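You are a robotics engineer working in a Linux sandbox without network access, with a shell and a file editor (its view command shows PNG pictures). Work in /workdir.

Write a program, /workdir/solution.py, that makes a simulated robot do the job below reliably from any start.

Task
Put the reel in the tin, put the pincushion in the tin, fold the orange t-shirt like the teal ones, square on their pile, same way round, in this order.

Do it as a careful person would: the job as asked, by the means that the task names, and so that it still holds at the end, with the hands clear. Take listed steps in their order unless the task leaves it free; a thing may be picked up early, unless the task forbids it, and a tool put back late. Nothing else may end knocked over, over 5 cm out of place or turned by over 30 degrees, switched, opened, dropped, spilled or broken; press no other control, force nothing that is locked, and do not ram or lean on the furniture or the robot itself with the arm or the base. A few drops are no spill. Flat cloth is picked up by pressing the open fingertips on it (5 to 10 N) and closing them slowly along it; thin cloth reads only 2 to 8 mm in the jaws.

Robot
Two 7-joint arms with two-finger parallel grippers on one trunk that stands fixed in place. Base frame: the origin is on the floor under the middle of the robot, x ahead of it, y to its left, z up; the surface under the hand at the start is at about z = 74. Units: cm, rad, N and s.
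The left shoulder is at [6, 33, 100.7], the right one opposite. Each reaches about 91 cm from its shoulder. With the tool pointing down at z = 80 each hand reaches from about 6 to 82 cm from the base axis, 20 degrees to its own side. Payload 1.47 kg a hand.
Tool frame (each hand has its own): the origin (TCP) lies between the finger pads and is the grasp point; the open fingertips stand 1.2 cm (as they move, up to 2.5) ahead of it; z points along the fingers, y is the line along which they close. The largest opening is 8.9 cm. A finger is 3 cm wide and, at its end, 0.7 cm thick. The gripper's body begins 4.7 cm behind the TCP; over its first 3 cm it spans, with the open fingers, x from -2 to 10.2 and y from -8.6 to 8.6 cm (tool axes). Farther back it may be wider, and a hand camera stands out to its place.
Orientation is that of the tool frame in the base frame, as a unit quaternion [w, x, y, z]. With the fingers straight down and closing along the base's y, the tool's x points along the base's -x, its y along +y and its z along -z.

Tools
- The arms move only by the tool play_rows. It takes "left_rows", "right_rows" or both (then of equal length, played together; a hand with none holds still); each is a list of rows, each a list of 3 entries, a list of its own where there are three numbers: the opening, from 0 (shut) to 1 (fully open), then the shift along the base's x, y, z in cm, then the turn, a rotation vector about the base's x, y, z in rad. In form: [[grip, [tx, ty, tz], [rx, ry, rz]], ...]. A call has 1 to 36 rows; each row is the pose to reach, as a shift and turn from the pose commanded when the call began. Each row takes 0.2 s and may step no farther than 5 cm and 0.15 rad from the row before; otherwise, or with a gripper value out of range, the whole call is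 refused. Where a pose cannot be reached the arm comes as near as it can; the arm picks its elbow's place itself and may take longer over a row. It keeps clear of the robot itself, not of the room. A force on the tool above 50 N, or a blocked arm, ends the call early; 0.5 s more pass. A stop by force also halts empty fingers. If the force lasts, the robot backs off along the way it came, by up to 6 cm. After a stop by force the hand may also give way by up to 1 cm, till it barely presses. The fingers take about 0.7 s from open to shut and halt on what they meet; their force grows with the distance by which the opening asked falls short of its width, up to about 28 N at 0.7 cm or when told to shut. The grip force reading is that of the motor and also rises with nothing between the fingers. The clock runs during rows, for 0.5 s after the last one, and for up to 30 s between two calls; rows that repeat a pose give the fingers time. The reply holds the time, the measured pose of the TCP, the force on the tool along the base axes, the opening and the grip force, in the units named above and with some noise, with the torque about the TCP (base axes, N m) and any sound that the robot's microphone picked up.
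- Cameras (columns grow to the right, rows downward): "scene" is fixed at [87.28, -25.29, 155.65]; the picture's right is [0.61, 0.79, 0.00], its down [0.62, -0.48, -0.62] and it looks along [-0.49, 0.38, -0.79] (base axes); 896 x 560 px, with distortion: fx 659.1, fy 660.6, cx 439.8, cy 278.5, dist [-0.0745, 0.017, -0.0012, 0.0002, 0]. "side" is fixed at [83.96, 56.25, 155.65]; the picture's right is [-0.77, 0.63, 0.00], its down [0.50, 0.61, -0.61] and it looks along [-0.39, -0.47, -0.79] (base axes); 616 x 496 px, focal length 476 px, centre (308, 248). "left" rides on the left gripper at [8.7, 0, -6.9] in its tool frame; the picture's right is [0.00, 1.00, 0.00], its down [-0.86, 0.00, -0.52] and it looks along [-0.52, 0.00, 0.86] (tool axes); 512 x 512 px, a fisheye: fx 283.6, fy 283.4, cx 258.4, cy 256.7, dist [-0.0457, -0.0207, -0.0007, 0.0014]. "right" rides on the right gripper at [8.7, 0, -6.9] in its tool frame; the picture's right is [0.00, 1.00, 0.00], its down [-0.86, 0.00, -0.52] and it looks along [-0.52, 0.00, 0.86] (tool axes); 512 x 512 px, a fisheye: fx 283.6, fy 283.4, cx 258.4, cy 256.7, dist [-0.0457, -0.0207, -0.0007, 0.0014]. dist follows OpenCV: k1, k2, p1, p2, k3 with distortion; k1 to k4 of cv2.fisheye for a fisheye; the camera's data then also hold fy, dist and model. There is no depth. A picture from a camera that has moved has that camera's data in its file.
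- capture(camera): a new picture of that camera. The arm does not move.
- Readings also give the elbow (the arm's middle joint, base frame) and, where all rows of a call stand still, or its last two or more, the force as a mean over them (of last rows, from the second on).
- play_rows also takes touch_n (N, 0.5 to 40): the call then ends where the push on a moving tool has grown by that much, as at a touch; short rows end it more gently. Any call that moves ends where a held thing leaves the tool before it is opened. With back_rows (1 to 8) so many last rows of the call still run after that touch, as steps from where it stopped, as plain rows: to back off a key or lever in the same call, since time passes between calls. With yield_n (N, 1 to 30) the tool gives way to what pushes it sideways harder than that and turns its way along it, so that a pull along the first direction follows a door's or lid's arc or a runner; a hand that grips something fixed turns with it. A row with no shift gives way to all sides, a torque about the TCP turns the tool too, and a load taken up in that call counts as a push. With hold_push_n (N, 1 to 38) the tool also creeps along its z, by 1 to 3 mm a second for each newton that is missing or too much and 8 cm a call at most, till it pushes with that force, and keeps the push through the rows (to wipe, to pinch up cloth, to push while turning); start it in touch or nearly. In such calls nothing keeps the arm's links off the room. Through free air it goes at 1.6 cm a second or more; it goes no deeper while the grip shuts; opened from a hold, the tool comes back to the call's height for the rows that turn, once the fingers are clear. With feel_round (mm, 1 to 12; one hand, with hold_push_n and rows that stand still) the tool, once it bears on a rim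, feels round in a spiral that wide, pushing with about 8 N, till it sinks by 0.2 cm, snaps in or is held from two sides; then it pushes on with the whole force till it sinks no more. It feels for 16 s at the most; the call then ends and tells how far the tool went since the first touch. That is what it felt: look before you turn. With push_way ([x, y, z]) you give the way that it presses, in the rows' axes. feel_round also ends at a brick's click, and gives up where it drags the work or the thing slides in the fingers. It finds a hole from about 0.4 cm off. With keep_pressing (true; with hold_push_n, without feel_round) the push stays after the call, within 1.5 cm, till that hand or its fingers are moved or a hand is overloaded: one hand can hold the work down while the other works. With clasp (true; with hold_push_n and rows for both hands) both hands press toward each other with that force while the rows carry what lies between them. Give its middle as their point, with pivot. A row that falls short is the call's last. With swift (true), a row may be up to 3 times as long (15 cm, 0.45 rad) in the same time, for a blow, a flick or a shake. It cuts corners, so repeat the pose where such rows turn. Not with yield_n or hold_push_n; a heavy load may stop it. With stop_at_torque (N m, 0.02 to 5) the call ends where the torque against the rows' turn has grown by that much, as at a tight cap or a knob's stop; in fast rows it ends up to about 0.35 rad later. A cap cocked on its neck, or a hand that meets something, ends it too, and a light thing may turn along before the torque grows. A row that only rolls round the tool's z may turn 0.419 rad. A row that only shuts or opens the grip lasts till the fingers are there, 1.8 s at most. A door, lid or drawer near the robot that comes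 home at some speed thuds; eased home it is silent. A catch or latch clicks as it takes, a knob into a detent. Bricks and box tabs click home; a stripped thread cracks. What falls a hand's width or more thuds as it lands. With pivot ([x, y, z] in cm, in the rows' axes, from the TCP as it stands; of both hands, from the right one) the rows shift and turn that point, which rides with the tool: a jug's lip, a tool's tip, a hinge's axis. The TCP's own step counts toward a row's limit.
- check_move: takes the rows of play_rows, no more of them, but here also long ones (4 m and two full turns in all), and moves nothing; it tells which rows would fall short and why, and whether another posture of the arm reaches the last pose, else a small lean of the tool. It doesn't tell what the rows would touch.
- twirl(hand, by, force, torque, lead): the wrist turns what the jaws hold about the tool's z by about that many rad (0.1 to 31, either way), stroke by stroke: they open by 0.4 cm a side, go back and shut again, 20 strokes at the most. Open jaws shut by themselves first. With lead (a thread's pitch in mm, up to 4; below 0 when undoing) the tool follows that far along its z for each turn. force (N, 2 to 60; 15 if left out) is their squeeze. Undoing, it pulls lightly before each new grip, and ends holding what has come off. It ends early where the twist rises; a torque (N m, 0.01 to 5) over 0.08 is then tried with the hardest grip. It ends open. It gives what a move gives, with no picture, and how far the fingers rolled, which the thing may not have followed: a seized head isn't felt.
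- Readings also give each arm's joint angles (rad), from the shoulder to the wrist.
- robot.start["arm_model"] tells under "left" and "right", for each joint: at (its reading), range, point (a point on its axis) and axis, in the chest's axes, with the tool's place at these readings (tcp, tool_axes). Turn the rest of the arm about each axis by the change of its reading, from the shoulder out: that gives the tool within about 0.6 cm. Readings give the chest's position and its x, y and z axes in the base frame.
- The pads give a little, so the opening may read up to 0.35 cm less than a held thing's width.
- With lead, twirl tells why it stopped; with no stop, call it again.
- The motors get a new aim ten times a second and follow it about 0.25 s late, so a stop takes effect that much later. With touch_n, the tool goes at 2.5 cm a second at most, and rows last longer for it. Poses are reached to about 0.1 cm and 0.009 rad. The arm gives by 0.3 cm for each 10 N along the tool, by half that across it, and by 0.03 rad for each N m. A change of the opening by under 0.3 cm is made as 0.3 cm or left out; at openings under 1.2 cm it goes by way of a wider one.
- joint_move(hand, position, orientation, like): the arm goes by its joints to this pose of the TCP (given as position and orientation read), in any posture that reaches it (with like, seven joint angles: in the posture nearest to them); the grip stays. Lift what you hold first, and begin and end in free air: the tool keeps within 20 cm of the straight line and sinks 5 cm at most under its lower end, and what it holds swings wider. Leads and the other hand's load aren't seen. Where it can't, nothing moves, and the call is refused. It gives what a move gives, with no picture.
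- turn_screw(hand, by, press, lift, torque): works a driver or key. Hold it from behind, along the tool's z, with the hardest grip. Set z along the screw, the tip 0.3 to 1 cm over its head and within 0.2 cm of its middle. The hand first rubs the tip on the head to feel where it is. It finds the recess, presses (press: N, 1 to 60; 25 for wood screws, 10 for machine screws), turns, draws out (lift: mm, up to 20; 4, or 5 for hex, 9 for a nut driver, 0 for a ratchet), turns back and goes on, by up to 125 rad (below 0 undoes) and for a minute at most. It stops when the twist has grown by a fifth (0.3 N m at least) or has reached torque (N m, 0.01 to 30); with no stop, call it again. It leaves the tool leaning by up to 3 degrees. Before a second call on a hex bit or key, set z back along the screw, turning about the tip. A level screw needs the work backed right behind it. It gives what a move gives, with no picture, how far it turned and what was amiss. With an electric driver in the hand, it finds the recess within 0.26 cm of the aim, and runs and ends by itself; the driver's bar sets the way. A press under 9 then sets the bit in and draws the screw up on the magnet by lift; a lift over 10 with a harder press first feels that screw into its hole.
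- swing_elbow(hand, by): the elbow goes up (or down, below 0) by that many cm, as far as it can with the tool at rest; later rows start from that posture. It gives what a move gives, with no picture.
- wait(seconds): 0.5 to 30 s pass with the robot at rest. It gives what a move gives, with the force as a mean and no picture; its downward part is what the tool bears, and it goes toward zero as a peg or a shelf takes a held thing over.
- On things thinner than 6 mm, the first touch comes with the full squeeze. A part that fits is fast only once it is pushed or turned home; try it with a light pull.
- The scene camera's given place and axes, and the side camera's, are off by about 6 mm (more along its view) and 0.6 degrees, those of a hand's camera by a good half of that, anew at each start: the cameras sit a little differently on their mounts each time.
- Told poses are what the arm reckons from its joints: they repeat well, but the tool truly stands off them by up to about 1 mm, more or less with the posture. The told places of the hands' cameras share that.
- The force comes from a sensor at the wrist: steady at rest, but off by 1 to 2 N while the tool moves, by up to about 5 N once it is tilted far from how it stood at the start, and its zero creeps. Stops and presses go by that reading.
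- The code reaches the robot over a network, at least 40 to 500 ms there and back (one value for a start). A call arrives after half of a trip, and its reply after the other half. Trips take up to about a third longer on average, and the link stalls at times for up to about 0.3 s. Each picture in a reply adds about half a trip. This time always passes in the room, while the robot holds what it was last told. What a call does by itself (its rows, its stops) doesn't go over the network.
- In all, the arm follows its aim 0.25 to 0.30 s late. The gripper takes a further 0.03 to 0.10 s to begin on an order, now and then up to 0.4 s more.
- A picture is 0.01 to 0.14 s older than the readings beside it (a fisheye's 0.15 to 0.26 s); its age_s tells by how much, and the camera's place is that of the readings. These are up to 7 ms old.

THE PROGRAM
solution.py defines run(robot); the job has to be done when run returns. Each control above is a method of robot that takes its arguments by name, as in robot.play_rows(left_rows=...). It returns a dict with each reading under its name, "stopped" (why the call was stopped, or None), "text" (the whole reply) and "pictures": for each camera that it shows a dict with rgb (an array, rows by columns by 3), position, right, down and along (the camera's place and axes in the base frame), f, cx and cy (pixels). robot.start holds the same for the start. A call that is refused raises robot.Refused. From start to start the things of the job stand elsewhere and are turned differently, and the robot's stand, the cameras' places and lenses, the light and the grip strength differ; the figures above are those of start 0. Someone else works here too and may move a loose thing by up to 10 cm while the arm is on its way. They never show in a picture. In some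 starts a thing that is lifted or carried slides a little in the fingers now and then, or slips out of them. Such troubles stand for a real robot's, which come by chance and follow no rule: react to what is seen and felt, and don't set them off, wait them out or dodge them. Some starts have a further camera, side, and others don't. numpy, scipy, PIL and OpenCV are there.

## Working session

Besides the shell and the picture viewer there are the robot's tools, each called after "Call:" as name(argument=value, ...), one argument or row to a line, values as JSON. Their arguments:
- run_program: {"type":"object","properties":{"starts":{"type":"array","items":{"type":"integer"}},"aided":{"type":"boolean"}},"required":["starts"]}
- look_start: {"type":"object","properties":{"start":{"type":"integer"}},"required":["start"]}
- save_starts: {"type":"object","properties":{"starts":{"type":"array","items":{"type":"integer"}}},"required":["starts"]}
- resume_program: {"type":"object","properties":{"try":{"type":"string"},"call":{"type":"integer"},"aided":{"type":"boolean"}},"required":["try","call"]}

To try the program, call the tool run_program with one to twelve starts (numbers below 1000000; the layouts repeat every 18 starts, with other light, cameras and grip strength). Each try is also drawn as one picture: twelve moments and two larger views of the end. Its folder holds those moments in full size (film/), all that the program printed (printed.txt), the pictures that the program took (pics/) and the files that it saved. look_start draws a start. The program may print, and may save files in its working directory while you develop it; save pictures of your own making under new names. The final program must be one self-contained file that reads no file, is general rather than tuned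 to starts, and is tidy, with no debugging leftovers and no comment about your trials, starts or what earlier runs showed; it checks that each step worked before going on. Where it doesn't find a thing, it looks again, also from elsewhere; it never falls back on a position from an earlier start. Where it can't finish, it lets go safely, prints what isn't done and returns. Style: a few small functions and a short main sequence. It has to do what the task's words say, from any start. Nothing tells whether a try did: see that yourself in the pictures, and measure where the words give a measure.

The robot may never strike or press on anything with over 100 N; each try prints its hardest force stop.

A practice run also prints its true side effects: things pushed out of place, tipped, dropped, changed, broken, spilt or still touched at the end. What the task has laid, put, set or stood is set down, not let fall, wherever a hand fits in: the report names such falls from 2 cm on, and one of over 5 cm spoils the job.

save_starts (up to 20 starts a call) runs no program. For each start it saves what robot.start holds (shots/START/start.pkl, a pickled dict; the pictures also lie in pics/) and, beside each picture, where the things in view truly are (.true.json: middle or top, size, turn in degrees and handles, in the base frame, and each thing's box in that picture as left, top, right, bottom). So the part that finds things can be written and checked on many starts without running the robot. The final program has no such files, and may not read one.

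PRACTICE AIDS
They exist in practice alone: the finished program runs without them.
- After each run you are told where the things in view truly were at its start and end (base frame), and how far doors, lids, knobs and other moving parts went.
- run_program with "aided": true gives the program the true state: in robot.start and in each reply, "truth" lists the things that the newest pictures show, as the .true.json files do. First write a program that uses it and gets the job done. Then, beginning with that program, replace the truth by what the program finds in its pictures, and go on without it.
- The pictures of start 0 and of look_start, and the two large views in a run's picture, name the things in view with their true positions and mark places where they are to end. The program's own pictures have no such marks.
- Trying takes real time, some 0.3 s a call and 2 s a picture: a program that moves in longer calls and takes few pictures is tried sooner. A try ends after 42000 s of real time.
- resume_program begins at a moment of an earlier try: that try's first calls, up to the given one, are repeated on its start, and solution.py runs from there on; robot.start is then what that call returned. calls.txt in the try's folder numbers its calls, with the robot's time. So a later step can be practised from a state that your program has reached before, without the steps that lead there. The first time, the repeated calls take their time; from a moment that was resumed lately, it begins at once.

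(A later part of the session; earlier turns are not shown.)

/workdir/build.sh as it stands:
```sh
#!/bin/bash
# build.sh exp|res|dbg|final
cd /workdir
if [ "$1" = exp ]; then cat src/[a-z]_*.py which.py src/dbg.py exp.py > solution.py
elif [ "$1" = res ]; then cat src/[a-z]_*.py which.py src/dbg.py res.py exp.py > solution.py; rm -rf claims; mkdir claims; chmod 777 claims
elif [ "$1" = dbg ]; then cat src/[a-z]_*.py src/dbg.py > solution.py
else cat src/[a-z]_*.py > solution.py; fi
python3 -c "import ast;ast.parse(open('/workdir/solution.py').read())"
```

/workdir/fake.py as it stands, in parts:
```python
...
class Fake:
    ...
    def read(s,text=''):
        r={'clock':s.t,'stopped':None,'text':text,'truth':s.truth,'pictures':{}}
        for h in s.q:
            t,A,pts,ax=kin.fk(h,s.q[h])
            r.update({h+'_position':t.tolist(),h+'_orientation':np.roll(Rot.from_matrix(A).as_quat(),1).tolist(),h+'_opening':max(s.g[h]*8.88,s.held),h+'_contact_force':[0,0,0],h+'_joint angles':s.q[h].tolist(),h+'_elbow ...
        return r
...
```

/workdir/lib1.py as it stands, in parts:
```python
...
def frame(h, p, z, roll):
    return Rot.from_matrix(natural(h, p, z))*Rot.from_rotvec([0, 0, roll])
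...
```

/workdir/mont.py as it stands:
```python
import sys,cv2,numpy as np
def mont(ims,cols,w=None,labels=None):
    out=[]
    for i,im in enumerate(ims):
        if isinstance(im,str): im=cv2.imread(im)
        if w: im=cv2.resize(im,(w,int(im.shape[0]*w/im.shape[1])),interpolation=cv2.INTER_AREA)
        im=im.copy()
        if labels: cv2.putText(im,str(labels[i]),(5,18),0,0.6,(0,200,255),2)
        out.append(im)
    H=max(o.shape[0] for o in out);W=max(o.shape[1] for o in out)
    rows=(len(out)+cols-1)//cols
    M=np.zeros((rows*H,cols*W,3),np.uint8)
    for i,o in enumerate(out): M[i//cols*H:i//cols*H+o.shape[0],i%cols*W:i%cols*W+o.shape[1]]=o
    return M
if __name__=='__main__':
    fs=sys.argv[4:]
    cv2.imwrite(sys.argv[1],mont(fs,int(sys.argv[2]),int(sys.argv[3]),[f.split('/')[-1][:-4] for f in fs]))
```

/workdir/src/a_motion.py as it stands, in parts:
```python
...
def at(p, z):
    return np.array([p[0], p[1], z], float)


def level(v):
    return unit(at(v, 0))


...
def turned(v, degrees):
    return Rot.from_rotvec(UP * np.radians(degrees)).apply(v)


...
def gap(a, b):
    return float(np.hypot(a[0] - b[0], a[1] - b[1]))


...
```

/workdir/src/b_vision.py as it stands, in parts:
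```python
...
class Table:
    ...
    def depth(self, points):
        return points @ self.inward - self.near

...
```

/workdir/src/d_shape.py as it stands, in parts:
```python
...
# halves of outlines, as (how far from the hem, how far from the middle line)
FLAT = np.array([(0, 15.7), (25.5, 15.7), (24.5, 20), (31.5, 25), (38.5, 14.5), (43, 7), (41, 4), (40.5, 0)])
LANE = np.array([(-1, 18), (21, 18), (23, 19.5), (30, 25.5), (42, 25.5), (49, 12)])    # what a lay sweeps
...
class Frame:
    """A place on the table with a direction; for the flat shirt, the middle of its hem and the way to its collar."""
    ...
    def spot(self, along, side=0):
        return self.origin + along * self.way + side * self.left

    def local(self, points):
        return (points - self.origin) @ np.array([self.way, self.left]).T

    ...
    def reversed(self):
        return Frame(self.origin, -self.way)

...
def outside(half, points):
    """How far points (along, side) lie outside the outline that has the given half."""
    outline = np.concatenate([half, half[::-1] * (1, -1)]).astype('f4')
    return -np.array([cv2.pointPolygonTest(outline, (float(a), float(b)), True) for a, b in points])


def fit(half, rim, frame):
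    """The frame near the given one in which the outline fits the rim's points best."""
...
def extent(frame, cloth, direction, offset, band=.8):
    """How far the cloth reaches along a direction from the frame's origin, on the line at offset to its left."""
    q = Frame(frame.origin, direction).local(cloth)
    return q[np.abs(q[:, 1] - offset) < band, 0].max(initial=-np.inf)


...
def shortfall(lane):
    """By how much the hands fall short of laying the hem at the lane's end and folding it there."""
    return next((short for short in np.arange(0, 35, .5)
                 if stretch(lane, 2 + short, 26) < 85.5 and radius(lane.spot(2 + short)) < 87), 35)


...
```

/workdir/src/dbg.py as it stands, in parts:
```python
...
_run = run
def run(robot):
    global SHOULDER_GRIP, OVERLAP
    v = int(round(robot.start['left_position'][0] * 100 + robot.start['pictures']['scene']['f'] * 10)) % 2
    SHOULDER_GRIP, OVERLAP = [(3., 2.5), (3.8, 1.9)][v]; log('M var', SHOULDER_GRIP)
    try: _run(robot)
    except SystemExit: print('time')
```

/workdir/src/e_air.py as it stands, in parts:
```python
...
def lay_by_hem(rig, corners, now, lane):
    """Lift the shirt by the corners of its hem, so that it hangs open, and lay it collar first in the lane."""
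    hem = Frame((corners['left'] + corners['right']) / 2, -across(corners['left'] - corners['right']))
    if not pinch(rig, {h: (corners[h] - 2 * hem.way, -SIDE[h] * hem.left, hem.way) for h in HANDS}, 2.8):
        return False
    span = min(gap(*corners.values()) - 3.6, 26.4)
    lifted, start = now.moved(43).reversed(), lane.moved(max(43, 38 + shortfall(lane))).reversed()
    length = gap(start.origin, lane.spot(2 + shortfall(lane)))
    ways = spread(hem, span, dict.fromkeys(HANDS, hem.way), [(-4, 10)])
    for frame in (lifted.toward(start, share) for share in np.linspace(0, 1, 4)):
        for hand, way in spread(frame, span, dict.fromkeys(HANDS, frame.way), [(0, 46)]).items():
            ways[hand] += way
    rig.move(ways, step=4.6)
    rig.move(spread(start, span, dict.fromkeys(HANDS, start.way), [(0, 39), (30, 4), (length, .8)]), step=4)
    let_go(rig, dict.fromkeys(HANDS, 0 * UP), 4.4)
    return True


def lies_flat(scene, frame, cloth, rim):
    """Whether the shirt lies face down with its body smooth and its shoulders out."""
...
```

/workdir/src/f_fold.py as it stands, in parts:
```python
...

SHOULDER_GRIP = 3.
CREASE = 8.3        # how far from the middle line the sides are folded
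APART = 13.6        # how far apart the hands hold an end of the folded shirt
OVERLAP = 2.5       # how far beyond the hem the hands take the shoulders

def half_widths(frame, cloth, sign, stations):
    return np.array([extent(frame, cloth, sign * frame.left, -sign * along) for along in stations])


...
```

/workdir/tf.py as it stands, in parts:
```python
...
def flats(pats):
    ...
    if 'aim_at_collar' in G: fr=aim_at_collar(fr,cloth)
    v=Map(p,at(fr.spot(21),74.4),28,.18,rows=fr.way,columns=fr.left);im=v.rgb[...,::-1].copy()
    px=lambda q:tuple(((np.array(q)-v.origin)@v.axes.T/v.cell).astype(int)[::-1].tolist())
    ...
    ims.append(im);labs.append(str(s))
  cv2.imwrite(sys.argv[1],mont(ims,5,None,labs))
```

View /workdir/view/a.png

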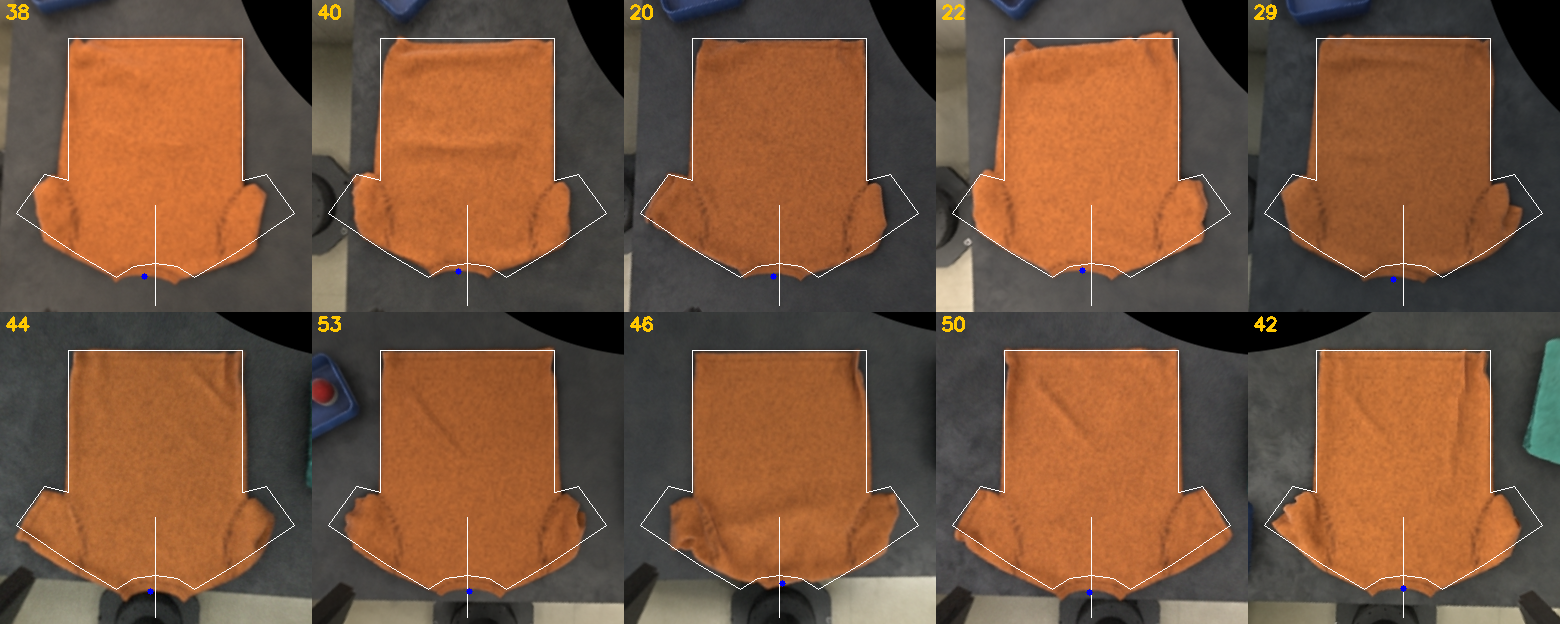

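```bash
cd /workdir; cat > tf2.py <<'E'
from tf import *
import tf
def aim(frame,cloth,d,n=2):
    for _ in range(n):
        along=frame.local(cloth)[:,0]
        body,collar=cloth[(along>5)&(along<21)].mean(0),cloth[along>along.max()-d].mean(0)
        way=level(collar-body);frame=Frame(body+way*(way@(frame.origin-body)),way)
    return frame
NEW=np.array([(0,15.4),(25.5,16.2),(24.8,20),(33,25.3),(40,14.5),(43.3,7),(44,5.5),(43,3),(42.8,0)])
R=[]
for s,sc,p,T,t,cloth,rim in flats(['016_start*','017_start*','018_start*']):
    fr=fit(FLAT,rim,t);f2=fit(NEW,rim,t)
    r=[f.local(np.array(T['neck']))[1] for f in (fr,f2,aim(fr,cloth,2),aim(fr,cloth,3),aim(fr,cloth,4),aim(fr,cloth,3,1),aim(f2,cloth,3,1))]
    R.append(r);print(s,np.round(r,1))
R=np.array(R);print(R.mean(0).round(2),R.std(0).round(2))
E
python3 tf2.py
```

```text
0 [ 0.9  0.8  0.1 -0.1 -0.2  0.3  0.3]
1 [0.2 0.4 0.4 0.1 0.1 0.2 0.3]
14 [-0.2  0.3 -1.4 -1.1 -1.  -0.7 -0.3]
15 [ 0.2  0.1 -7.7 -6.7 -5.8 -3.3 -3.3]
16 [ 0.2  0.1 -1.  -0.6 -0.5 -0.3 -0.3]
2 [-0.4 -0.3 -1.3 -1.4 -1.7 -0.9 -1. ]
4 [-1.7  0.4 -1.5 -1.9 -2.5 -1.7 -0. ]
5 [ 0.1  0.3 -6.5 -5.4 -4.7 -2.7 -2.5]
6 [2.8 1.2 3.1 1.9 1.9 2.2 1. ]
7 [ 0.3  0.1 -0.8 -0.7 -0.7 -0.1 -0.1]
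8 [  0.4   0.3 -12.6 -12.5 -12.2  -6.7  -6.8]
9 [ 0.8  0.3 -0.3 -0.3 -0.3  0.3 -0.3]
18 [-0.1  0.  -0.6 -0.9 -1.1 -0.5 -0.3]
19 [-0.2  0.4 -1.5 -1.3 -1.2 -0.8 -0.5]
20 [-1.1 -0.7 -1.2 -1.7 -2.1 -1.4 -1.1]
21 [-0.6 -0.3 -3.4 -2.1 -2.1 -1.4 -1.1]
22 [-1.5  0.1 -1.8 -2.  -2.2 -1.6 -0.2]
23 [1.  0.9 0.8 0.8 0.4 0.9 0.8]
24 [-0.3 -0.4 -1.2 -1.1 -1.2 -0.7 -0.8]
25 [1.5 1.2 1.3 1.3 1.4 1.3 1.3]
27 [ 0.1  0.3 -1.8 -0.9 -0.7 -0.4 -0.2]
29 [-1.8 -0.6 -0.8 -1.1 -1.4 -1.4 -0.5]
33 [-0.2 -0.3 -7.  -5.6 -4.6 -3.  -3. ]
34 [-0.  -0.  -5.9 -6.3 -6.3 -4.2 -4.2]
38 [-2.  -1.6 -2.5 -2.5 -2.9 -2.1 -1.8]
40 [-1.6 -0.4 -1.4 -1.8 -2.2 -1.6 -0.6]
41 [-0.3  0.1 -6.7 -5.2 -4.6 -2.6 -2.3]
42 [-0.1  0.2  0.   0.1  0.2  0.1  0.2]
44 [-0.9 -0.6 -1.4 -1.6 -1.8 -1.3 -1.1]
45 [ 0.5 -0.  -0.7 -0.4 -0.4 -0.1 -0.4]
46 [0.5 0.2 2.8 1.  0.3 0.8 0. ]
48 [ 0.9  0.3 -0.7 -0.2 -0.   0.4 -0.4]
49 [-0.5 -0.2 -0.4 -0.4 -0.2 -0.4 -0.2]
50 [-0.3 -0.3 -0.9 -0.5 -0.4 -0.4 -0.3]
52 [ 0.3 -0.1 -1.1 -1.1 -1.3 -0.5 -0.5]
53 [ 0.3 -0.3 -1.2 -0.8 -0.6 -0.4 -0.7]
[-0.08  0.05 -1.86 -1.75 -1.74 -0.95 -0.85] [0.95 0.53 3.04 2.72 2.54 1.63 1.52]
```

```bash
cd /workdir; cat > tf2.py <<'E'
from tf import *
import tf
D=list(flats(['016_start*','017_start*','018_start*']))
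W=[];H=[]
for s,sc,p,T,t,cloth,rim in D:
    t=t.moved(-extent(t,cloth,-t.way,0,6))
    W+= [half_widths(t,cloth,sg,[1,4,8,14,20,23]) for sg in (1,-1)]
    if sc.table.depth(t.spot(44))>1: H+=[[extent(t,cloth,t.way,sg*x,.3) for x in (0,2,4,5,6,7,8,10,12,14,16,18,20)] for sg in (1,-1)]
print(np.median(W,0).round(1));print(np.median(H,0).round(1))
def fit2(half, rim, frame, lim, scales):
    def moved(x):
        way = turned(frame.way, 3 * x[2])
        return Frame(frame.spot(20) + at(x, 0) - 20 * way, way)
    x = np.ones(3) * .1
    for scale in scales:
        r=rim[np.abs(moved(x).local(rim)[:,1])<lim] if scale<2 else rim
        x = least_squares(lambda x: outside(half, moved(x - 10).local(r)), x + 10, loss='cauchy', f_scale=scale, diff_step=.01, max_nfev=15).x - 10
    return moved(x)
w=np.median(W,0);h=np.median(H,0)
NEW=np.array([(0,15.4),(25.5,16.2),(24.8,20),(33,25.3),(40,14.5),(43.3,7),(44,5.5),(43,3),(42.8,0)])
N2=np.array([(0,15.4),(25.5,16.1),(24.8,20),(32,24),(37.5,18),(42.3,8),(43.9,5.2),(42.9,3),(42.6,0)])
R=[]
for s,sc,p,T,t,cloth,rim in D:
    t=Frame(t.spot(1.5,2),turned(t.way,-4))
    r=[f.local(np.array(T['neck']))[1] for f in (fit(NEW,rim,t),fit(N2,rim,t),fit2(NEW,rim,t,17.5,(2,.5)),fit2(N2,rim,t,17.5,(2,.5)),fit2(N2,rim,t,17.5,(2,1)),fit2(N2,rim,t,99,(2,1)))]
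    R.append(r)
    if max(np.abs(r))>.7:print(s,np.round(r,1))
R=np.array(R);print(R.mean(0).round(2),R.std(0).round(2))
E
python3 tf2.py
```

```text
[15.1 15.3 15.8 16.  16.2 16.2]
[43.1 43.3 44.  44.5 44.2 43.4 43.1 42.3 41.4 40.4 39.3 37.8 36. ]
0 [0.8 0.8 0.3 0.2 0.3 0.7]
6 [1.2 1.  1.1 1.  0.9 1.1]
20 [-0.7 -0.4 -0.1 -0.2 -0.3 -0.4]
22 [ 0.1 -0.8 -0.4 -1.9 -1.9 -0.8]
23 [0.9 0.9 0.9 0.9 0.9 0.6]
24 [-0.4 -0.6 -0.4 -0.3 -0.4 -0.7]
25 [1.2 1.2 1.1 1.1 1.  1.2]
38 [-1.6 -1.1 -1.6 -1.3 -1.1 -1. ]
40 [-0.4 -0.5 -0.1 -0.3 -0.5 -0.7]
[0.05 0.06 0.05 0.02 0.01 0.06] [0.53 0.49 0.5  0.57 0.54 0.52]
```

```bash
cd /workdir; python3 - <<'E'
s=open('tf2.py').read()
s=s.replace("N2=np.array([(0,15.4),(25.5,16.1),(24.8,20),(32,24),(37.5,18),(42.3,8),(43.9,5.2),(42.9,3),(42.6,0)])","N2=np.array([(0,15.2),(10,15.8),(25.5,16.2),(24.8,20),(32.5,24.5),(39,16),(42.9,8),(44.2,5),(43.1,2.5),(43,0)])")
open('tf2.py','w').write(s)
E
python3 tf2.py
```

```text
[15.1 15.3 15.8 16.  16.2 16.2]
[43.1 43.3 44.  44.5 44.2 43.4 43.1 42.3 41.4 40.4 39.3 37.8 36. ]
0 [0.8 0.7 0.3 0.4 0.4 0.7]
4 [ 0.4  0.3  0.7  0.7  0.4 -0.2]
6 [1.2 0.9 1.1 1.  0.9 1. ]
20 [-0.7 -0.6 -0.1 -0.  -0.2 -0.6]
22 [ 0.1 -0.4 -0.4 -0.6 -1.1 -0.6]
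23 [0.9 0.9 0.9 0.9 0.9 0.7]
25 [1.2 1.2 1.1 1.1 1.1 1.2]
38 [-1.6 -1.6 -1.6 -1.3 -1.1 -1.2]
[0.05 0.02 0.05 0.07 0.05 0.03] [0.53 0.49 0.5  0.47 0.47 0.48]
```

```bash
cd /workdir; python3 - <<'E'
f='src/d_shape.py';s=open(f).read()
s=s.replace("FLAT = np.array([(0, 15.7), (25.5, 15.7), (24.5, 20), (31.5, 25), (38.5, 14.5), (43, 7), (41, 4), (40.5, 0)])","FLAT = np.array([(0, 15.2), (10, 15.8), (25.5, 16.2), (25, 20), (32.5, 24.5), (39, 16), (43, 8), (44.2, 5), (43, 2.5)])")
open(f,'w').write(s)
E
sed -i 's/cell,rows=fr.way/cell,rows=fr.way/; s/28,.18,rows/28,.25,rows/; s/mont(ims,5,/mont(ims,7,/' tf.py; python3 tf.py view/a.png '016_start*' '017_start*'; echo; for d in runs/01[678]_start*; do echo -n "${d##*start}:$(grep '^M lanes' $d/log.txt | tail -1 | awk '{print $NF}') "; done
```

```text
0 [42.9  0.7]; 1 [43.5  0.5]; 14 [42.9  0.3]; 15 [42.8  0.1]; 16 [43.1  0.2]; 2 [42.6 -0.2]; 4 [43.2  0.3]; 5 [42.3  0.2]; 6 [42.9  0.9]; 7 [43.5 -0.1]; 8 [41.2  0.3]; 9 [43.4  0.3]; 18 [43.2  0. ]; 19 [42.8  0.4]; 20 [43.4 -0.5]; 21 [43.2 -0.3]; 22 [42.9 -0.1]; 23 [42.3  0.9]; 24 [43.  -0.5]; 25 [43.6  1.2]; 27 [42.9  0.3]; 29 [43.9 -0.6]; 33 [42.7 -0.3]; 34 [42.3 -0.2]; 
0:0.0 1:0.0 14:0.5 15:4.5 16:0.0 2:0.0 4:0.0 5:5.0 6:0.0 7:0.0 8:7.0 9:0.0 18:0.0 19:0.5 20:0.0 21:1.0 22:0.0 23:5.0 24:0.0 25:0.0 27:0.0 29:0.0 33:5.0 34:0.0 38:0.0 40:0.0 41:4.5 42:0.0 44:3.0 45:0.0 46:4.5 48:0.0 49:0.0 50:0.0 52:0.0 53:0.0 
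```

View /workdir/view/a.png

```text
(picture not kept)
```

```bash
cd /workdir; diff -r src old/src018 | cut -c1-170; cat dry.py; for r in 016_start2 016_start4 017_start20 017_start22 017_start29; do echo == $r; grep -E "^M (lanes|hem)|\['lay_by_hem|\['let_go:[0-9]*', 'lay_by_hem" runs/$r/log.txt | sed 's/ q=\[[^]]*\]//g; s/ r=[0-9]*//' | cut -c1-200; done
```

```text
diff -r src/b_vision.py old/src018/b_vision.py
100c100
< def brightness_steps(picture):
---
> def brightness_steps(picture, middle):
102c102
<     view = Map(picture, np.array([50, -15, TABLE]), 80, .5)
---
>     view = Map(picture, at(middle, TABLE), 80, .5)
110c110
< def longest_step(steps, way):
---
> def longest_step(steps, way, low, high):
112c112
<     votes, places = np.histogram(steps[steps[:, 2:] @ way[:2] > .97, :2] @ way[:2], np.arange(28, 70, .5))
---
>     votes, places = np.histogram(steps[steps[:, 2:] @ way[:2] > .97, :2] @ way[:2], np.arange(low, high, .5))
121c121
<         steps = np.concatenate([brightness_steps(picture) for picture in pictures])
---
>         steps = np.concatenate([brightness_steps(picture, (50, -15)) for picture in pictures])
123c123
<         self.inward = max(ways, key=lambda way: longest_step(steps, way)[0])
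---
>         self.inward = max(ways, key=lambda way: longest_step(steps, way, 28, 70)[0])
125c125
<         weight, self.near = longest_step(steps, self.inward)
---
>         weight, self.near = longest_step(steps, self.inward, 28, 70)
130,135c130,132
<         """How far to the right of the teal pile at p the dark top is seen to go on."""
<         view = Map(picture, self.spot(p @ self.left - 28, 30), 28, .5, rows=-self.left, columns=self.inward)
<         least = view.rgb.min(-1)
<         band = view.seen & (self.depth(view.points) < 32) & ~view.morph(view.colour('teal'), cv2.MORPH_DILATE, 3)
<         dark = band & (least < 1.3 * np.median(least[:32][band[:32]]))
<         return 12 + view.cell * np.argmax(np.r_[dark.sum(1) <= .7 * band.sum(1), True][24:])
---
>         """How far the table is seen to go on to the right of p."""
>         weight, end = longest_step(brightness_steps(picture, p), self.left, p @ self.left - 50, p @ self.left - 10)
>         return p @ self.left - end if weight > 4 else 0
diff -r src/d_shape.py old/src018/d_shape.py
6c6
< FLAT = np.array([(0, 15.2), (10, 15.8), (25.5, 16.2), (25, 20), (32.5, 24.5), (39, 16), (43, 8), (44.2, 5), (43, 2.5)])
---
> FLAT = np.array([(0, 15.7), (25.5, 15.7), (24.5, 20), (31.5, 25), (38.5, 14.5), (43, 7), (41, 4), (40.5, 0)])
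250c250
<         aside = min(aside, table.free_to_right(scene.view(pile.frame.origin, 40), pile.frame.origin) - 11.5)
---
>         aside = min(aside, table.free_to_right(scene.view(pile.frame.origin, 40), pile.frame.origin) - 13)
import sys,os,pickle,numpy as np
sys.path.insert(0,'/workdir');D=f'/tmp/dry{os.getpid()%1 if not os.environ.get("D") else os.environ["D"]}';os.makedirs(D,exist_ok=True);os.chdir(D)
from fake import Fake
import json,glob
L=pickle.load(open('/workdir/layouts.pkl','rb'))
src=open('/workdir/solution.py').read();V=os.environ.get('V')
for i in map(int,sys.argv[1:]):
    G={};exec(compile(src,'solution.py','exec'),G);o=L[i];R=Fake(i);Frame=G['Frame'];at=G['at']
    tb=G['Table'].__new__(G['Table']);tb.inward=o['inward'];tb.near=o['near'];tb.left=G['across'](tb.inward);G['Table']=lambda p:tb
    things={n:G['Thing'](*o[n]) for n in('tin','pile')};G['put_in_tin']=lambda *a:None
    if things['pile'].way@tb.inward<0: things['pile'].way=-things['pile'].way
    sh=[t for f in glob.glob(f'/workdir/shots/{i}/pics/*.true.json') for t in json.load(open(f))['things'] if t['name'].startswith('orange')][0]
    things['shirt']=G['Thing'](np.array(sh['centre']),tb.inward,20,20)
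    import copy
    def find(s,n,hand=None):
        for k in things: s.last[k]=s.last.get(k) or copy.deepcopy(things[k])
        s.last[n]=copy.deepcopy(things[n]);s.view(things[n].middle,40,hand);return s.last[n]
    G['Scene'].find=find;G['see']=lambda n,*a,**k:copy.deepcopy(things.get(n))
    S={'f':None,'poly':np.array(sh['corners']),'half':None,'z':.5}
    def wrap(name,after=None,before=None):
        f=G[name]
        def g(*a,**k):
            if before: before(*a,**k)
            r=f(*a,**k)
            if after: after(r,*a,**k)
            return r
        G[name]=g
    def paint():
        pl=things['pile'];T=[(np.array([pl.middle*[1,1,0]+[0,0,78]+pl.way*a*11.4+G['across'](pl.way)*b*9.4 for a,b in((1,1),(1,-1),(-1,-1),(-1,1))]),(60,170,160))]
        if S['f'] is None: return T+[(S['poly'],(200,100,40))]
        l,r=S['half'];P=np.array([S['f'].spot(a,b)+[0,0,S['z']] for a,b in np.concatenate([l,r[::-1]*(1,-1)])])
        return T+[(P,(200,100,40))]
    R.paint=paint
    def rel(f): return f'(s{f.origin@tb.left:.0f} d{tb.depth(f.origin):.0f} a{G["angle"](tb.inward,f.way):.0f})'
    def tin_after(r,rig,scene,goal): print('  tin',(at(goal-things['tin'].middle,0)@np.array([tb.left,tb.inward]).T).round(0));things['tin'].middle=goal.copy()
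    wrap('slide_tin',tin_after)
    def lanes(r,scene): S['first'],S['lane']=r;print('  lanes',rel(r[0]),rel(r[1]),'short',G['shortfall'](r[1]),'pile',rel(Frame(things['pile'].middle,things['pile'].way)))
    wrap('choose_lanes',lanes)
    def ff(scene,toward=None):
        if toward is not None: return S['first'].spot(39,0),toward
        scene.find('shirt');s=np.array(sh['own_corners'][3]);w=G['level'](s-sh['centre']);return at(s,75)-w*.5,w
    G['find_flap']=ff
    def tip_before(rig,top): S['f']=None;S['poly']=[top,top+[-5,8,-30],top+[-1,-1,-39],top+[3,-8,-30]]
    wrap('lowest_tip',lambda r,*a:V and print('  tip err',None if r is None else (r-S['poly'][2]).round(1)),tip_before)
    F=G['FLAT'];N=np.array([(0,9.8),(43,9.2),(41,0)]);B=np.array([(-11,9.8),(11,9.3)])
    def opened(r,rig,scene,lane,toward):
        far=max(d for d in range(1,32) if G['stretch'](Frame(lane.spot(45.5,2.5),tb.inward).moved(d).reversed(),0,45)<88 or d==1)
        S['f']=Frame(lane.spot(45.5-min(far-8,22)-0,-2),G['turned'](lane.way,5));h=np.array([(0,15.5),(14,16),(16,22),(20,20)]);S['half']=[h,h]
    wrap('open_by_sleeves',opened)
    def laid(r,rig,corners,now,lane): S['f']=Frame(lane.spot(G['shortfall'](lane)+.6,.5),G['turned'](lane.way,2));S['half']=[F,F]
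    wrap('lay_by_hem',laid)
    tb.free_to_right=lambda *a:{3:33,8:33,7:33,14:33}.get(i,24)
    def slid(r,rig,here,there,top=0,force=5):
        if top>3: things['pile']=G['Thing'](there.spot(*here.local(things['pile'].middle)),G['turned'](things['pile'].way,.95*G['angle'](here.way,there.way)),22.9,18.9)
        if top<3 or top>4.5: q=here.local(S['f'].origin);S['f']=Frame(there.spot(*q),G['turned'](S['f'].way,.95*G['angle'](here.way,there.way)))
        print('  slide',top,rel(here),rel(there))
    wrap('slide',slid)
    def side(r,rig,table,frame,cloth,sign): S['half'][sign<0]=N if sign<0 else np.array([(0,8),(5,14.5),(20,9),(43,9.2),(41,0)])
    wrap('fold_sleeve',side)
    def corner(r,rig,frame,cloth,sign): S['half'][sign<0]=N
    wrap('fold_corner',corner)
    def acr(r,rig,frame,cloth): print('  across',rel(frame),'pull',round(G['pull_in'](frame)),rel(r));S['f']=r;S['half']=[B,B];S['z']=1.2
    wrap('fold_across',acr)
    def drawn(r,rig,frame,cloth,pile): S['f']=Frame(pile.spot(*S.get('off',(0,0))),pile.way);S['z']=5.4;print('  lay',rel(frame),rel(pile),'space',round(G['space'](frame.box(),pile.box()),1),'radii',[round(G['stretch'](f.reversed(),a,13.6)) for f,a in((frame,8),(pile,-11),(pile,8))])
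    wrap('lay_on_pile',drawn)
    print('==',i)
    G['run'](R);G['LOG'].flush();print('  t',round(R.t))
    prev=''
    for l in open('log.txt'):
        if '!!' in l: print('   ',prev[:62].split('t=')[0],l.strip()[5:170])
        elif l[0]!='#' and 'TEXT' not in l and V: print('    ',l.strip())
        prev=l
== 016_start2
M lanes t102 (s10.1 d46.0 a-180) (s41.1 d26.0 a-90) 0.0
M hem t188 30.8
#90 play_ 28 ['lay_by_hem:1179', 'lay_out:1211'] t=204.4 L[40.7,-41.1,120.9] F[1.6,-1.4,-2.1] o=0.32 e=15 R[60.0,-60.8,122.0] F[0.0,0.5,-0.7] o=0.29 e=-37
#91 play_ 17 ['lay_by_hem:1180', 'lay_out:1211'] t=209.6 L[69.5,-13.0,77.4] F[0.9,-0.7,-1.2] o=0.32 e=19 R[87.9,-32.1,77.4] F[-0.1,0.2,0.0] o=0.29 e=-29
#92 play_ 5 ['let_go:1003', 'lay_by_hem:1181'] t=212.6 L[69.6,-12.9,87.2] F[0.8,-0.9,-1.0] o=4.4 e=20 R[87.8,-32.0,87.3] F[0.2,0.2,-0.4] o=4.32 e=-29
== 016_start4
M lanes t86 (s7.7 d46.0 a-180) (s38.7 d23.0 a-90) 0.0
M hem t161 29.9
#102 play_ 27 ['lay_by_hem:1179', 'lay_out:1211'] t=176.6 L[40.3,-42.4,121.1] F[-1.9,2.8,-0.7] o=0.27 e=14 R[59.8,-63.0,122.1] F[-1.4,0.1,-0.1] o=0.24 e=-37
#103 play_ 17 ['lay_by_hem:1180', 'lay_out:1211'] t=181.1 L[69.1,-15.1,77.3] F[-1.5,1.2,0.5] o=0.27 e=18 R[87.7,-34.0,77.3] F[-1.2,-0.6,0.2] o=0.24 e=-30
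#104 play_ 5 ['let_go:1003', 'lay_by_hem:1181'] t=183.4 L[69.1,-15.1,87.2] F[-1.4,1.4,0.5] o=4.39 e=19 R[87.6,-33.9,87.2] F[-1.4,-0.6,0.3] o=4.39 e=-30
== 017_start20
M lanes t81 (s11.1 d46.0 a-180) (s42.1 d26.0 a-90) 0.0
M hem t165 30.9
#90 play_ 27 ['lay_by_hem:1180', 'lay_out:1212'] t=180.1 L[40.7,-40.3,121.0] F[0.8,2.7,-0.1] o=0.27 e=16 R[59.8,-60.5,122.1] F[-0.3,-0.1,-0.4] o=0.24 e=-37
#91 play_ 17 ['lay_by_hem:1181', 'lay_out:1212'] t=185.1 L[69.7,-12.8,77.2] F[-0.4,0.7,0.5] o=0.27 e=19 R[88.0,-31.7,77.4] F[0.2,-0.4,0.1] o=0.24 e=-30
#92 play_ 5 ['let_go:1004', 'lay_by_hem:1182'] t=187.6 L[69.7,-12.6,87.0] F[-0.3,1.0,0.4] o=4.44 e=20 R[87.9,-31.6,87.2] F[0.0,-0.4,-0.3] o=4.44 e=-29
== 017_start22
M lanes t100 (s10.1 d46.0 a-180) (s41.1 d23.0 a-90) 0.0
M hem t192 31.8
#108 play_ 27 ['lay_by_hem:1180', 'lay_out:1212'] t=206.6 L[40.9,-42.3,121.0] F[1.8,-0.3,0.4] o=0.19 e=14 R[59.6,-62.5,122.1] F[-0.2,0.1,-0.6] o=0.31 e=-37
#109 play_ 17 ['lay_by_hem:1181', 'lay_out:1212'] t=211.6 L[69.8,-14.9,77.2] F[-0.5,-0.1,1.1] o=0.19 e=18 R[88.0,-34.3,77.4] F[-0.2,0.0,-0.3] o=0.31 e=-30
#110 play_ 5 ['let_go:1004', 'lay_by_hem:1182'] t=214.2 L[69.9,-14.8,87.2] F[-0.4,-0.1,1.0] o=4.4 e=19 R[88.0,-34.2,87.3] F[0.1,-0.3,-0.2] o=4.43 e=-29
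== 017_start29
M lanes t86 (s7.7 d46.0 a180) (s40.7 d26.0 a-90) 0.0
M hem t179 31.2
#100 play_ 27 ['lay_by_hem:1180', 'lay_out:1212'] t=194.5 L[40.8,-40.3,121.0] F[0.0,-0.5,0.3] o=0.2 e=16 R[60.4,-59.8,122.1] F[-0.1,0.1,-0.4] o=0.36 e=-37
#101 play_ 17 ['lay_by_hem:1181', 'lay_out:1212'] t=198.7 L[69.2,-11.9,77.4] F[-0.4,-0.9,0.6] o=0.2 e=19 R[87.8,-30.4,77.4] F[-0.2,-0.2,-0.2] o=0.36 e=-29
#102 play_ 5 ['let_go:1004', 'lay_by_hem:1182'] t=201.3 L[69.3,-11.9,87.0] F[-0.3,-0.5,0.3] o=4.4 e=20 R[87.8,-30.4,87.1] F[0.0,0.4,0.0] o=4.36 e=-29
```

```bash
cd /workdir; grep -H '^M flat' runs/01[4678]_start*/log.txt | grep False | cut -c1-150; grep -c '^M flat' runs/01[678]_start*/log.txt | grep -v ':1'; cat > tf2.py <<'E'
from tf import *
import tf
for s,sc,p,T,t,cloth,rim in flats(['016_start*','017_start*','018_start*']):
    f=fit(FLAT,rim,t);q=f.local(rim)
    sh=(q[:,0]>34)&(np.abs(q[:,1])<16)
    o=outside(FLAT,q[sh]) if sh.any() else [0]
    L=[extent(f,cloth,f.way,x,1) for x in (-12,-6,6,12)];h=[extent(f,cloth,-f.way,x,1) for x in (12,6,-6,-12)]
    print(s,'sh%.1f'%np.percentile(o,10),np.round(np.add(L,h),1),'d%.0f'%sc.table.depth(f.spot(44)),[round(float(half_widths(f,cloth,g,range(26,37)).max()),1) for g in(-1,1)],lies_flat(sc,f,cloth,rim))
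E
python3 tf2.py
```

```text
runs/014_start16/log.txt:M flat t235 False (s-10.5 d36.8 a163) [[15.6,-7.9],[12.0,-13.3],[17.3,10.0],[13.2,6.9],[6.4,13.0]] z79.4
runs/014_start16/log.txt:M flat t258 False (s-7.6 d37.6 a175) [[16.5,-10.3],[10.8,-14.2],[28.6,7.1],[14.6,7.9],[8.3,12.8]] z79.5
0 sh0.1 [42.6 44.8 45.  43. ] d1 [24.1, 24.5] True
1 sh-0.0 [42.  44.8 44.8 42. ] d2 [22.6, 20.0] True
14 sh-0.7 [40.9 43.7 43.8 40.8] d2 [24.4, 19.0] True
15 sh-2.3 [40.2 42.4 43.8 42.6] d-3 [21.6, 21.9] True
16 sh-0.2 [41.8 44.2 44.6 42. ] d2 [23.2, 23.0] True
2 sh-1.2 [39.8 43.1 42.9 40.7] d26 [19.4, 19.3] True
4 sh-0.8 [38.6 41.9 43.2 40.8] d20 [19.7, 20.2] True
5 sh-1.9 [40.4 42.8 44.  42. ] d-3 [22.5, 24.5] True
6 sh-0.1 [41.8 45.  45.  42.2] d2 [23.4, 22.0] True
7 sh-0.3 [41.4 44.2 44.4 41.8] d2 [22.0, 24.4] True
8 sh0.0 [38.5 39.2 41.7 41. ] d-5 [24.6, 25.3] True
9 sh-0.1 [41.6 44.6 44.6 42.2] d2 [22.8, 24.2] True
18 sh-0.1 [41.8 45.  44.8 42. ] d2 [23.4, 22.1] True
19 sh-0.5 [41.  43.8 44.2 41.4] d2 [24.6, 19.4] True
20 sh-1.2 [39.9 42.7 42.7 40.6] d26 [23.9, 19.7] True
21 sh-0.5 [41.  44.1 44.6 41.6] d1 [24.1, 24.6] True
22 sh-0.4 [39.6 41.8 43.8 42.3] d20 [20.8, 21.6] True
23 sh-0.5 [40.6 41.8 42.2 40.8] d-3 [22.4, 20.6] True
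24 sh-0.3 [41.2 44.2 44.6 41.6] d2 [21.7, 24.7] True
25 sh-0.1 [41.8 44.6 44.8 42.2] d2 [22.7, 23.5] True
27 sh-0.1 [41.7 44.8 45.2 41.8] d1 [24.1, 24.9] True
29 sh-0.4 [41.1 44.  44.2 41.9] d27 [21.3, 22.1] True
33 sh-0.3 [40.6 42.6 43.6 41.8] d-3 [22.8, 23.8] True
34 sh-2.8 [39.  40.4 43.6 41. ] d2 [22.9, 19.3] True
38 sh-0.5 [41.2 44.1 44.  42. ] d28 [21.8, 20.3] True
40 sh-0.7 [39.9 42.  42.9 40.7] d21 [20.2, 19.5] True
41 sh0.7 [40.8 43.  44.4 42.4] d-3 [22.4, 22.1] True
42 sh-0.3 [41.4 44.2 44.2 41.4] d2 [23.7, 21.1] True
44 sh0.2 [41.9 45.4 45.2 42.5] d-1 [24.9, 21.5] True
45 sh-0.1 [42.6 44.6 45.  42.8] d1 [23.3, 24.0] True
46 sh-1.7 [39.6 41.8 41.6 40.2] d-4 [20.0, 20.8] True
48 sh-0.3 [41.4 44.4 44.8 42. ] d2 [22.8, 23.2] True
49 sh-0.0 [42.3 44.9 45.2 42.2] d2 [23.0, 25.1] True
50 sh0.1 [42.2 45.  45.4 42.2] d1 [24.8, 25.2] True
52 sh-0.3 [41.6 44.4 44.6 41.6] d2 [23.4, 20.2] True
53 sh-0.2 [41.6 44.2 44.8 42. ] d2 [22.5, 20.7] True
```

```bash
cd /workdir; python3 - <<'E'
f='src/e_air.py';s=open(f).read()
s=s.replace("""    lifted, start = now.moved(43).reversed(), lane.moved(max(43, 38 + shortfall(lane))).reversed()
    length = gap(start.origin, lane.spot(2 + shortfall(lane)))
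""","""    lifted, start = now.moved(43).reversed(), lane.moved(45 + shortfall(lane)).reversed()
""").replace("[(0, 39), (30, 4), (length, .8)]","[(0, 39), (30, 4), (43, .8)]")
open(f,'w').write(s)
f='src/f_fold.py';s=open(f).read()
s=s.replace("SHOULDER_GRIP = 3.\n","").replace("OVERLAP = 2.5       # how far beyond the hem the hands take the shoulders","GRIP = 3.8          # how deep the shoulders are gripped, so that the folded sleeves are held too\nOVERLAP = 1.9       # how far beyond the hem the hands take the shoulders").replace("SHOULDER_GRIP","GRIP")
open(f,'w').write(s)
f='src/dbg.py';s=open(f).read()
s=s[:s.index("    global SHOULDER_GRIP")]+s[s.index("    try: _run(robot)"):]
open(f,'w').write(s)
f='dry.py';s=open(f).read()
s=s.replace("{3:33,8:33,7:33,14:33}.get(i,24)","[23,21,22,35,26,28.5,24,34,33,28,18.5,29,28.5,18.5,36,23.5,31.5,19][i]")
open(f,'w').write(s)
E
./build.sh dbg; (D=a python3 dry.py 2 4 11 > /tmp/a.txt 2>&1 &  D=b python3 dry.py 10 8 13 > /tmp/b.txt 2>&1; wait); cat /tmp/a.txt /tmp/b.txt | cut -c1-190
```

```text
== 2
  lanes (s8 d46 a180) (s39 d26 a-90) short 0.0 pile (s-27 d36 a-33)
  tin [ 11. -10.]
  slide 0 (s7 d28 a-88) (s12 d20 a-103)
  across (s43 d28 a-102) pull 22 (s16 d22 a78)
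  slide 0.5 (s16 d22 a78) (s19 d15 a65)
  slide 4.2 (s-27 d36 a-33) (s-10 d13 a53)
  lay (s19 d15 a65) (s-9 d13 a48) space 1.8 radii [72, 84, 78]
  slide 4.9 (s-9 d13 a48) (s-27 d36 a-27)
  tin [-11.  10.]
  t 247
    #119 play_ 19 ['pinch:1008', 'take:1339']  ['!! arms 1 L5 R3 row16']
    #120 play_ 3 ['pinch:1010', 'take:1339']  ['!! arms 1 L5 R3 row0']
    #121 play_ 4 ['pinch:1015', 'take:1339']  ['!! arms 1 L5 R3 row2']
    #122 play_ 20 ['carry:1343', '_split:1596']  ['!! arms 1 L5 R3 row5']
== 4
  lanes (s8 d46 a180) (s39 d23 a-90) short 0.0 pile (s-26 d37 a-26)
  tin [12. -2.]
  slide 0 (s7 d25 a-88) (s17 d17 a-104)
  across (s48 d25 a-104) pull 22 (s20 d18 a76)
  slide 0.5 (s20 d18 a76) (s26 d11 a85)
  slide 4.2 (s-26 d37 a-27) (s-2 d12 a61)
  lay (s26 d11 a85) (s-2 d12 a57) space 2.1 radii [74, 84, 79]
  slide 4.9 (s-2 d12 a57) (s-26 d37 a-21)
  tin [-12.   2.]
  t 246
    #119 play_ 17 ['pinch:1008', 'take:1339']  ['!! arms 1 L5 R3 row14']
    #120 play_ 3 ['pinch:1010', 'take:1339']  ['!! arms 1 L5 R3 row0']
    #121 play_ 4 ['pinch:1015', 'take:1339']  ['!! arms 1 L5 R3 row2']
    #122 play_ 20 ['carry:1343', '_split:1596']  ['!! arms 1 L5 R3 row1']
== 11
  lanes (s7 d46 a180) (s40 d26 a-90) short 0.0 pile (s-29 d31 a-11)
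  tin [ 17. -10.]
  slide 0 (s7 d28 a-88) (s13 d21 a-102)
  across (s44 d28 a-101) pull 22 (s16 d22 a79)
  slide 0.5 (s17 d22 a79) (s20 d16 a64)
  slide 4.2 (s-29 d31 a-11) (s-10 d13 a50)
  lay (s20 d16 a65) (s-10 d13 a47) space 2.3 radii [71, 84, 78]
  slide 4.9 (s-10 d13 a47) (s-29 d31 a-5)
  tin [-17.  10.]
  t 246
    #119 play_ 19 ['pinch:1008', 'take:1339']  ['!! arms 1 L5 R3 row16']
    #120 play_ 3 ['pinch:1010', 'take:1339']  ['!! arms 1 L5 R3 row0']
    #121 play_ 4 ['pinch:1015', 'take:1339']  ['!! arms 1 L5 R3 row2']
    #122 play_ 20 ['carry:1343', '_split:1596']  ['!! arms 1 L5 R3 row5']
    #123 play_ 15 ['carry:1343', '_split:1596']  ['!! arms 1 L5 R3 row13']
    #124 play_ 5 ['let_go:1028', 'lay_on_pile:1456']  ['!! arms 1 L5 R3 row1']
== 10
  lanes (s17 d46 a180) (s17 d46 a180) short 9.0 pile (s-21 d28 a-5)
  slide 4.2 (s-21 d28 a-5) (s-28 d28 a0)
  lanes (s10 d46 a180) (s10 d46 a180) short 6.0 pile (s-28 d28 a-0)
  slide 0 (s9 d28 a-178) (s10 d37 a180)
  across (s10 d49 a-180) pull 22 (s10 d21 a0)
  slide 4.2 (s-28 d28 a-0) (s-20 d19 a13)
  lay (s10 d21 a0) (s-20 d19 a12) space 8.9 radii [66, 83, 71]
  slide 4.9 (s-20 d19 a12) (s-21 d28 a1)
  t 211
== 8
  lanes (s31 d46 a180) (s31 d46 a180) short 17.0 pile (s-4 d30 a33)
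  slide 4.2 (s-4 d30 a33) (s-25 d30 a-0)
  lanes (s11 d46 a180) (s11 d46 a180) short 6.0 pile (s-25 d30 a2)
  slide 0 (s10 d28 a-178) (s11 d37 a179)
  across (s11 d49 a180) pull 22 (s11 d21 a-0)
  slide 4.2 (s-25 d30 a2) (s-19 d22 a13)
  lay (s11 d21 a-0) (s-19 d22 a12) space 8.8 radii [66, 83, 71]
  slide 4.9 (s-19 d22 a12) (s-4 d30 a27)
  t 216
== 13
  lanes (s10 d46 a180) (s10 d46 a180) short 0.5 pile (s-27 d19 a10)
  slide 0 (s10 d33 a-178) (s10 d37 a180)
  across (s10 d49 a-180) pull 18 (s10 d25 a0)
  lay (s10 d25 a0) (s-27 d19 a10) space 15.9 radii [65, 82, 71]
  t 166
    #86 play_ 15 ['carry:1343', '_split:1596']  ['!! left q3 0.1 q4 1.31 q5 0.2 q6 0.7 q7 2.7']
    #87 play_ 5 ['let_go:1028', 'lay_on_pile:1456']  ['!! left q3 0.1 q4 1.33 q5 0.1 q6 0.8 q7 2.7']
```

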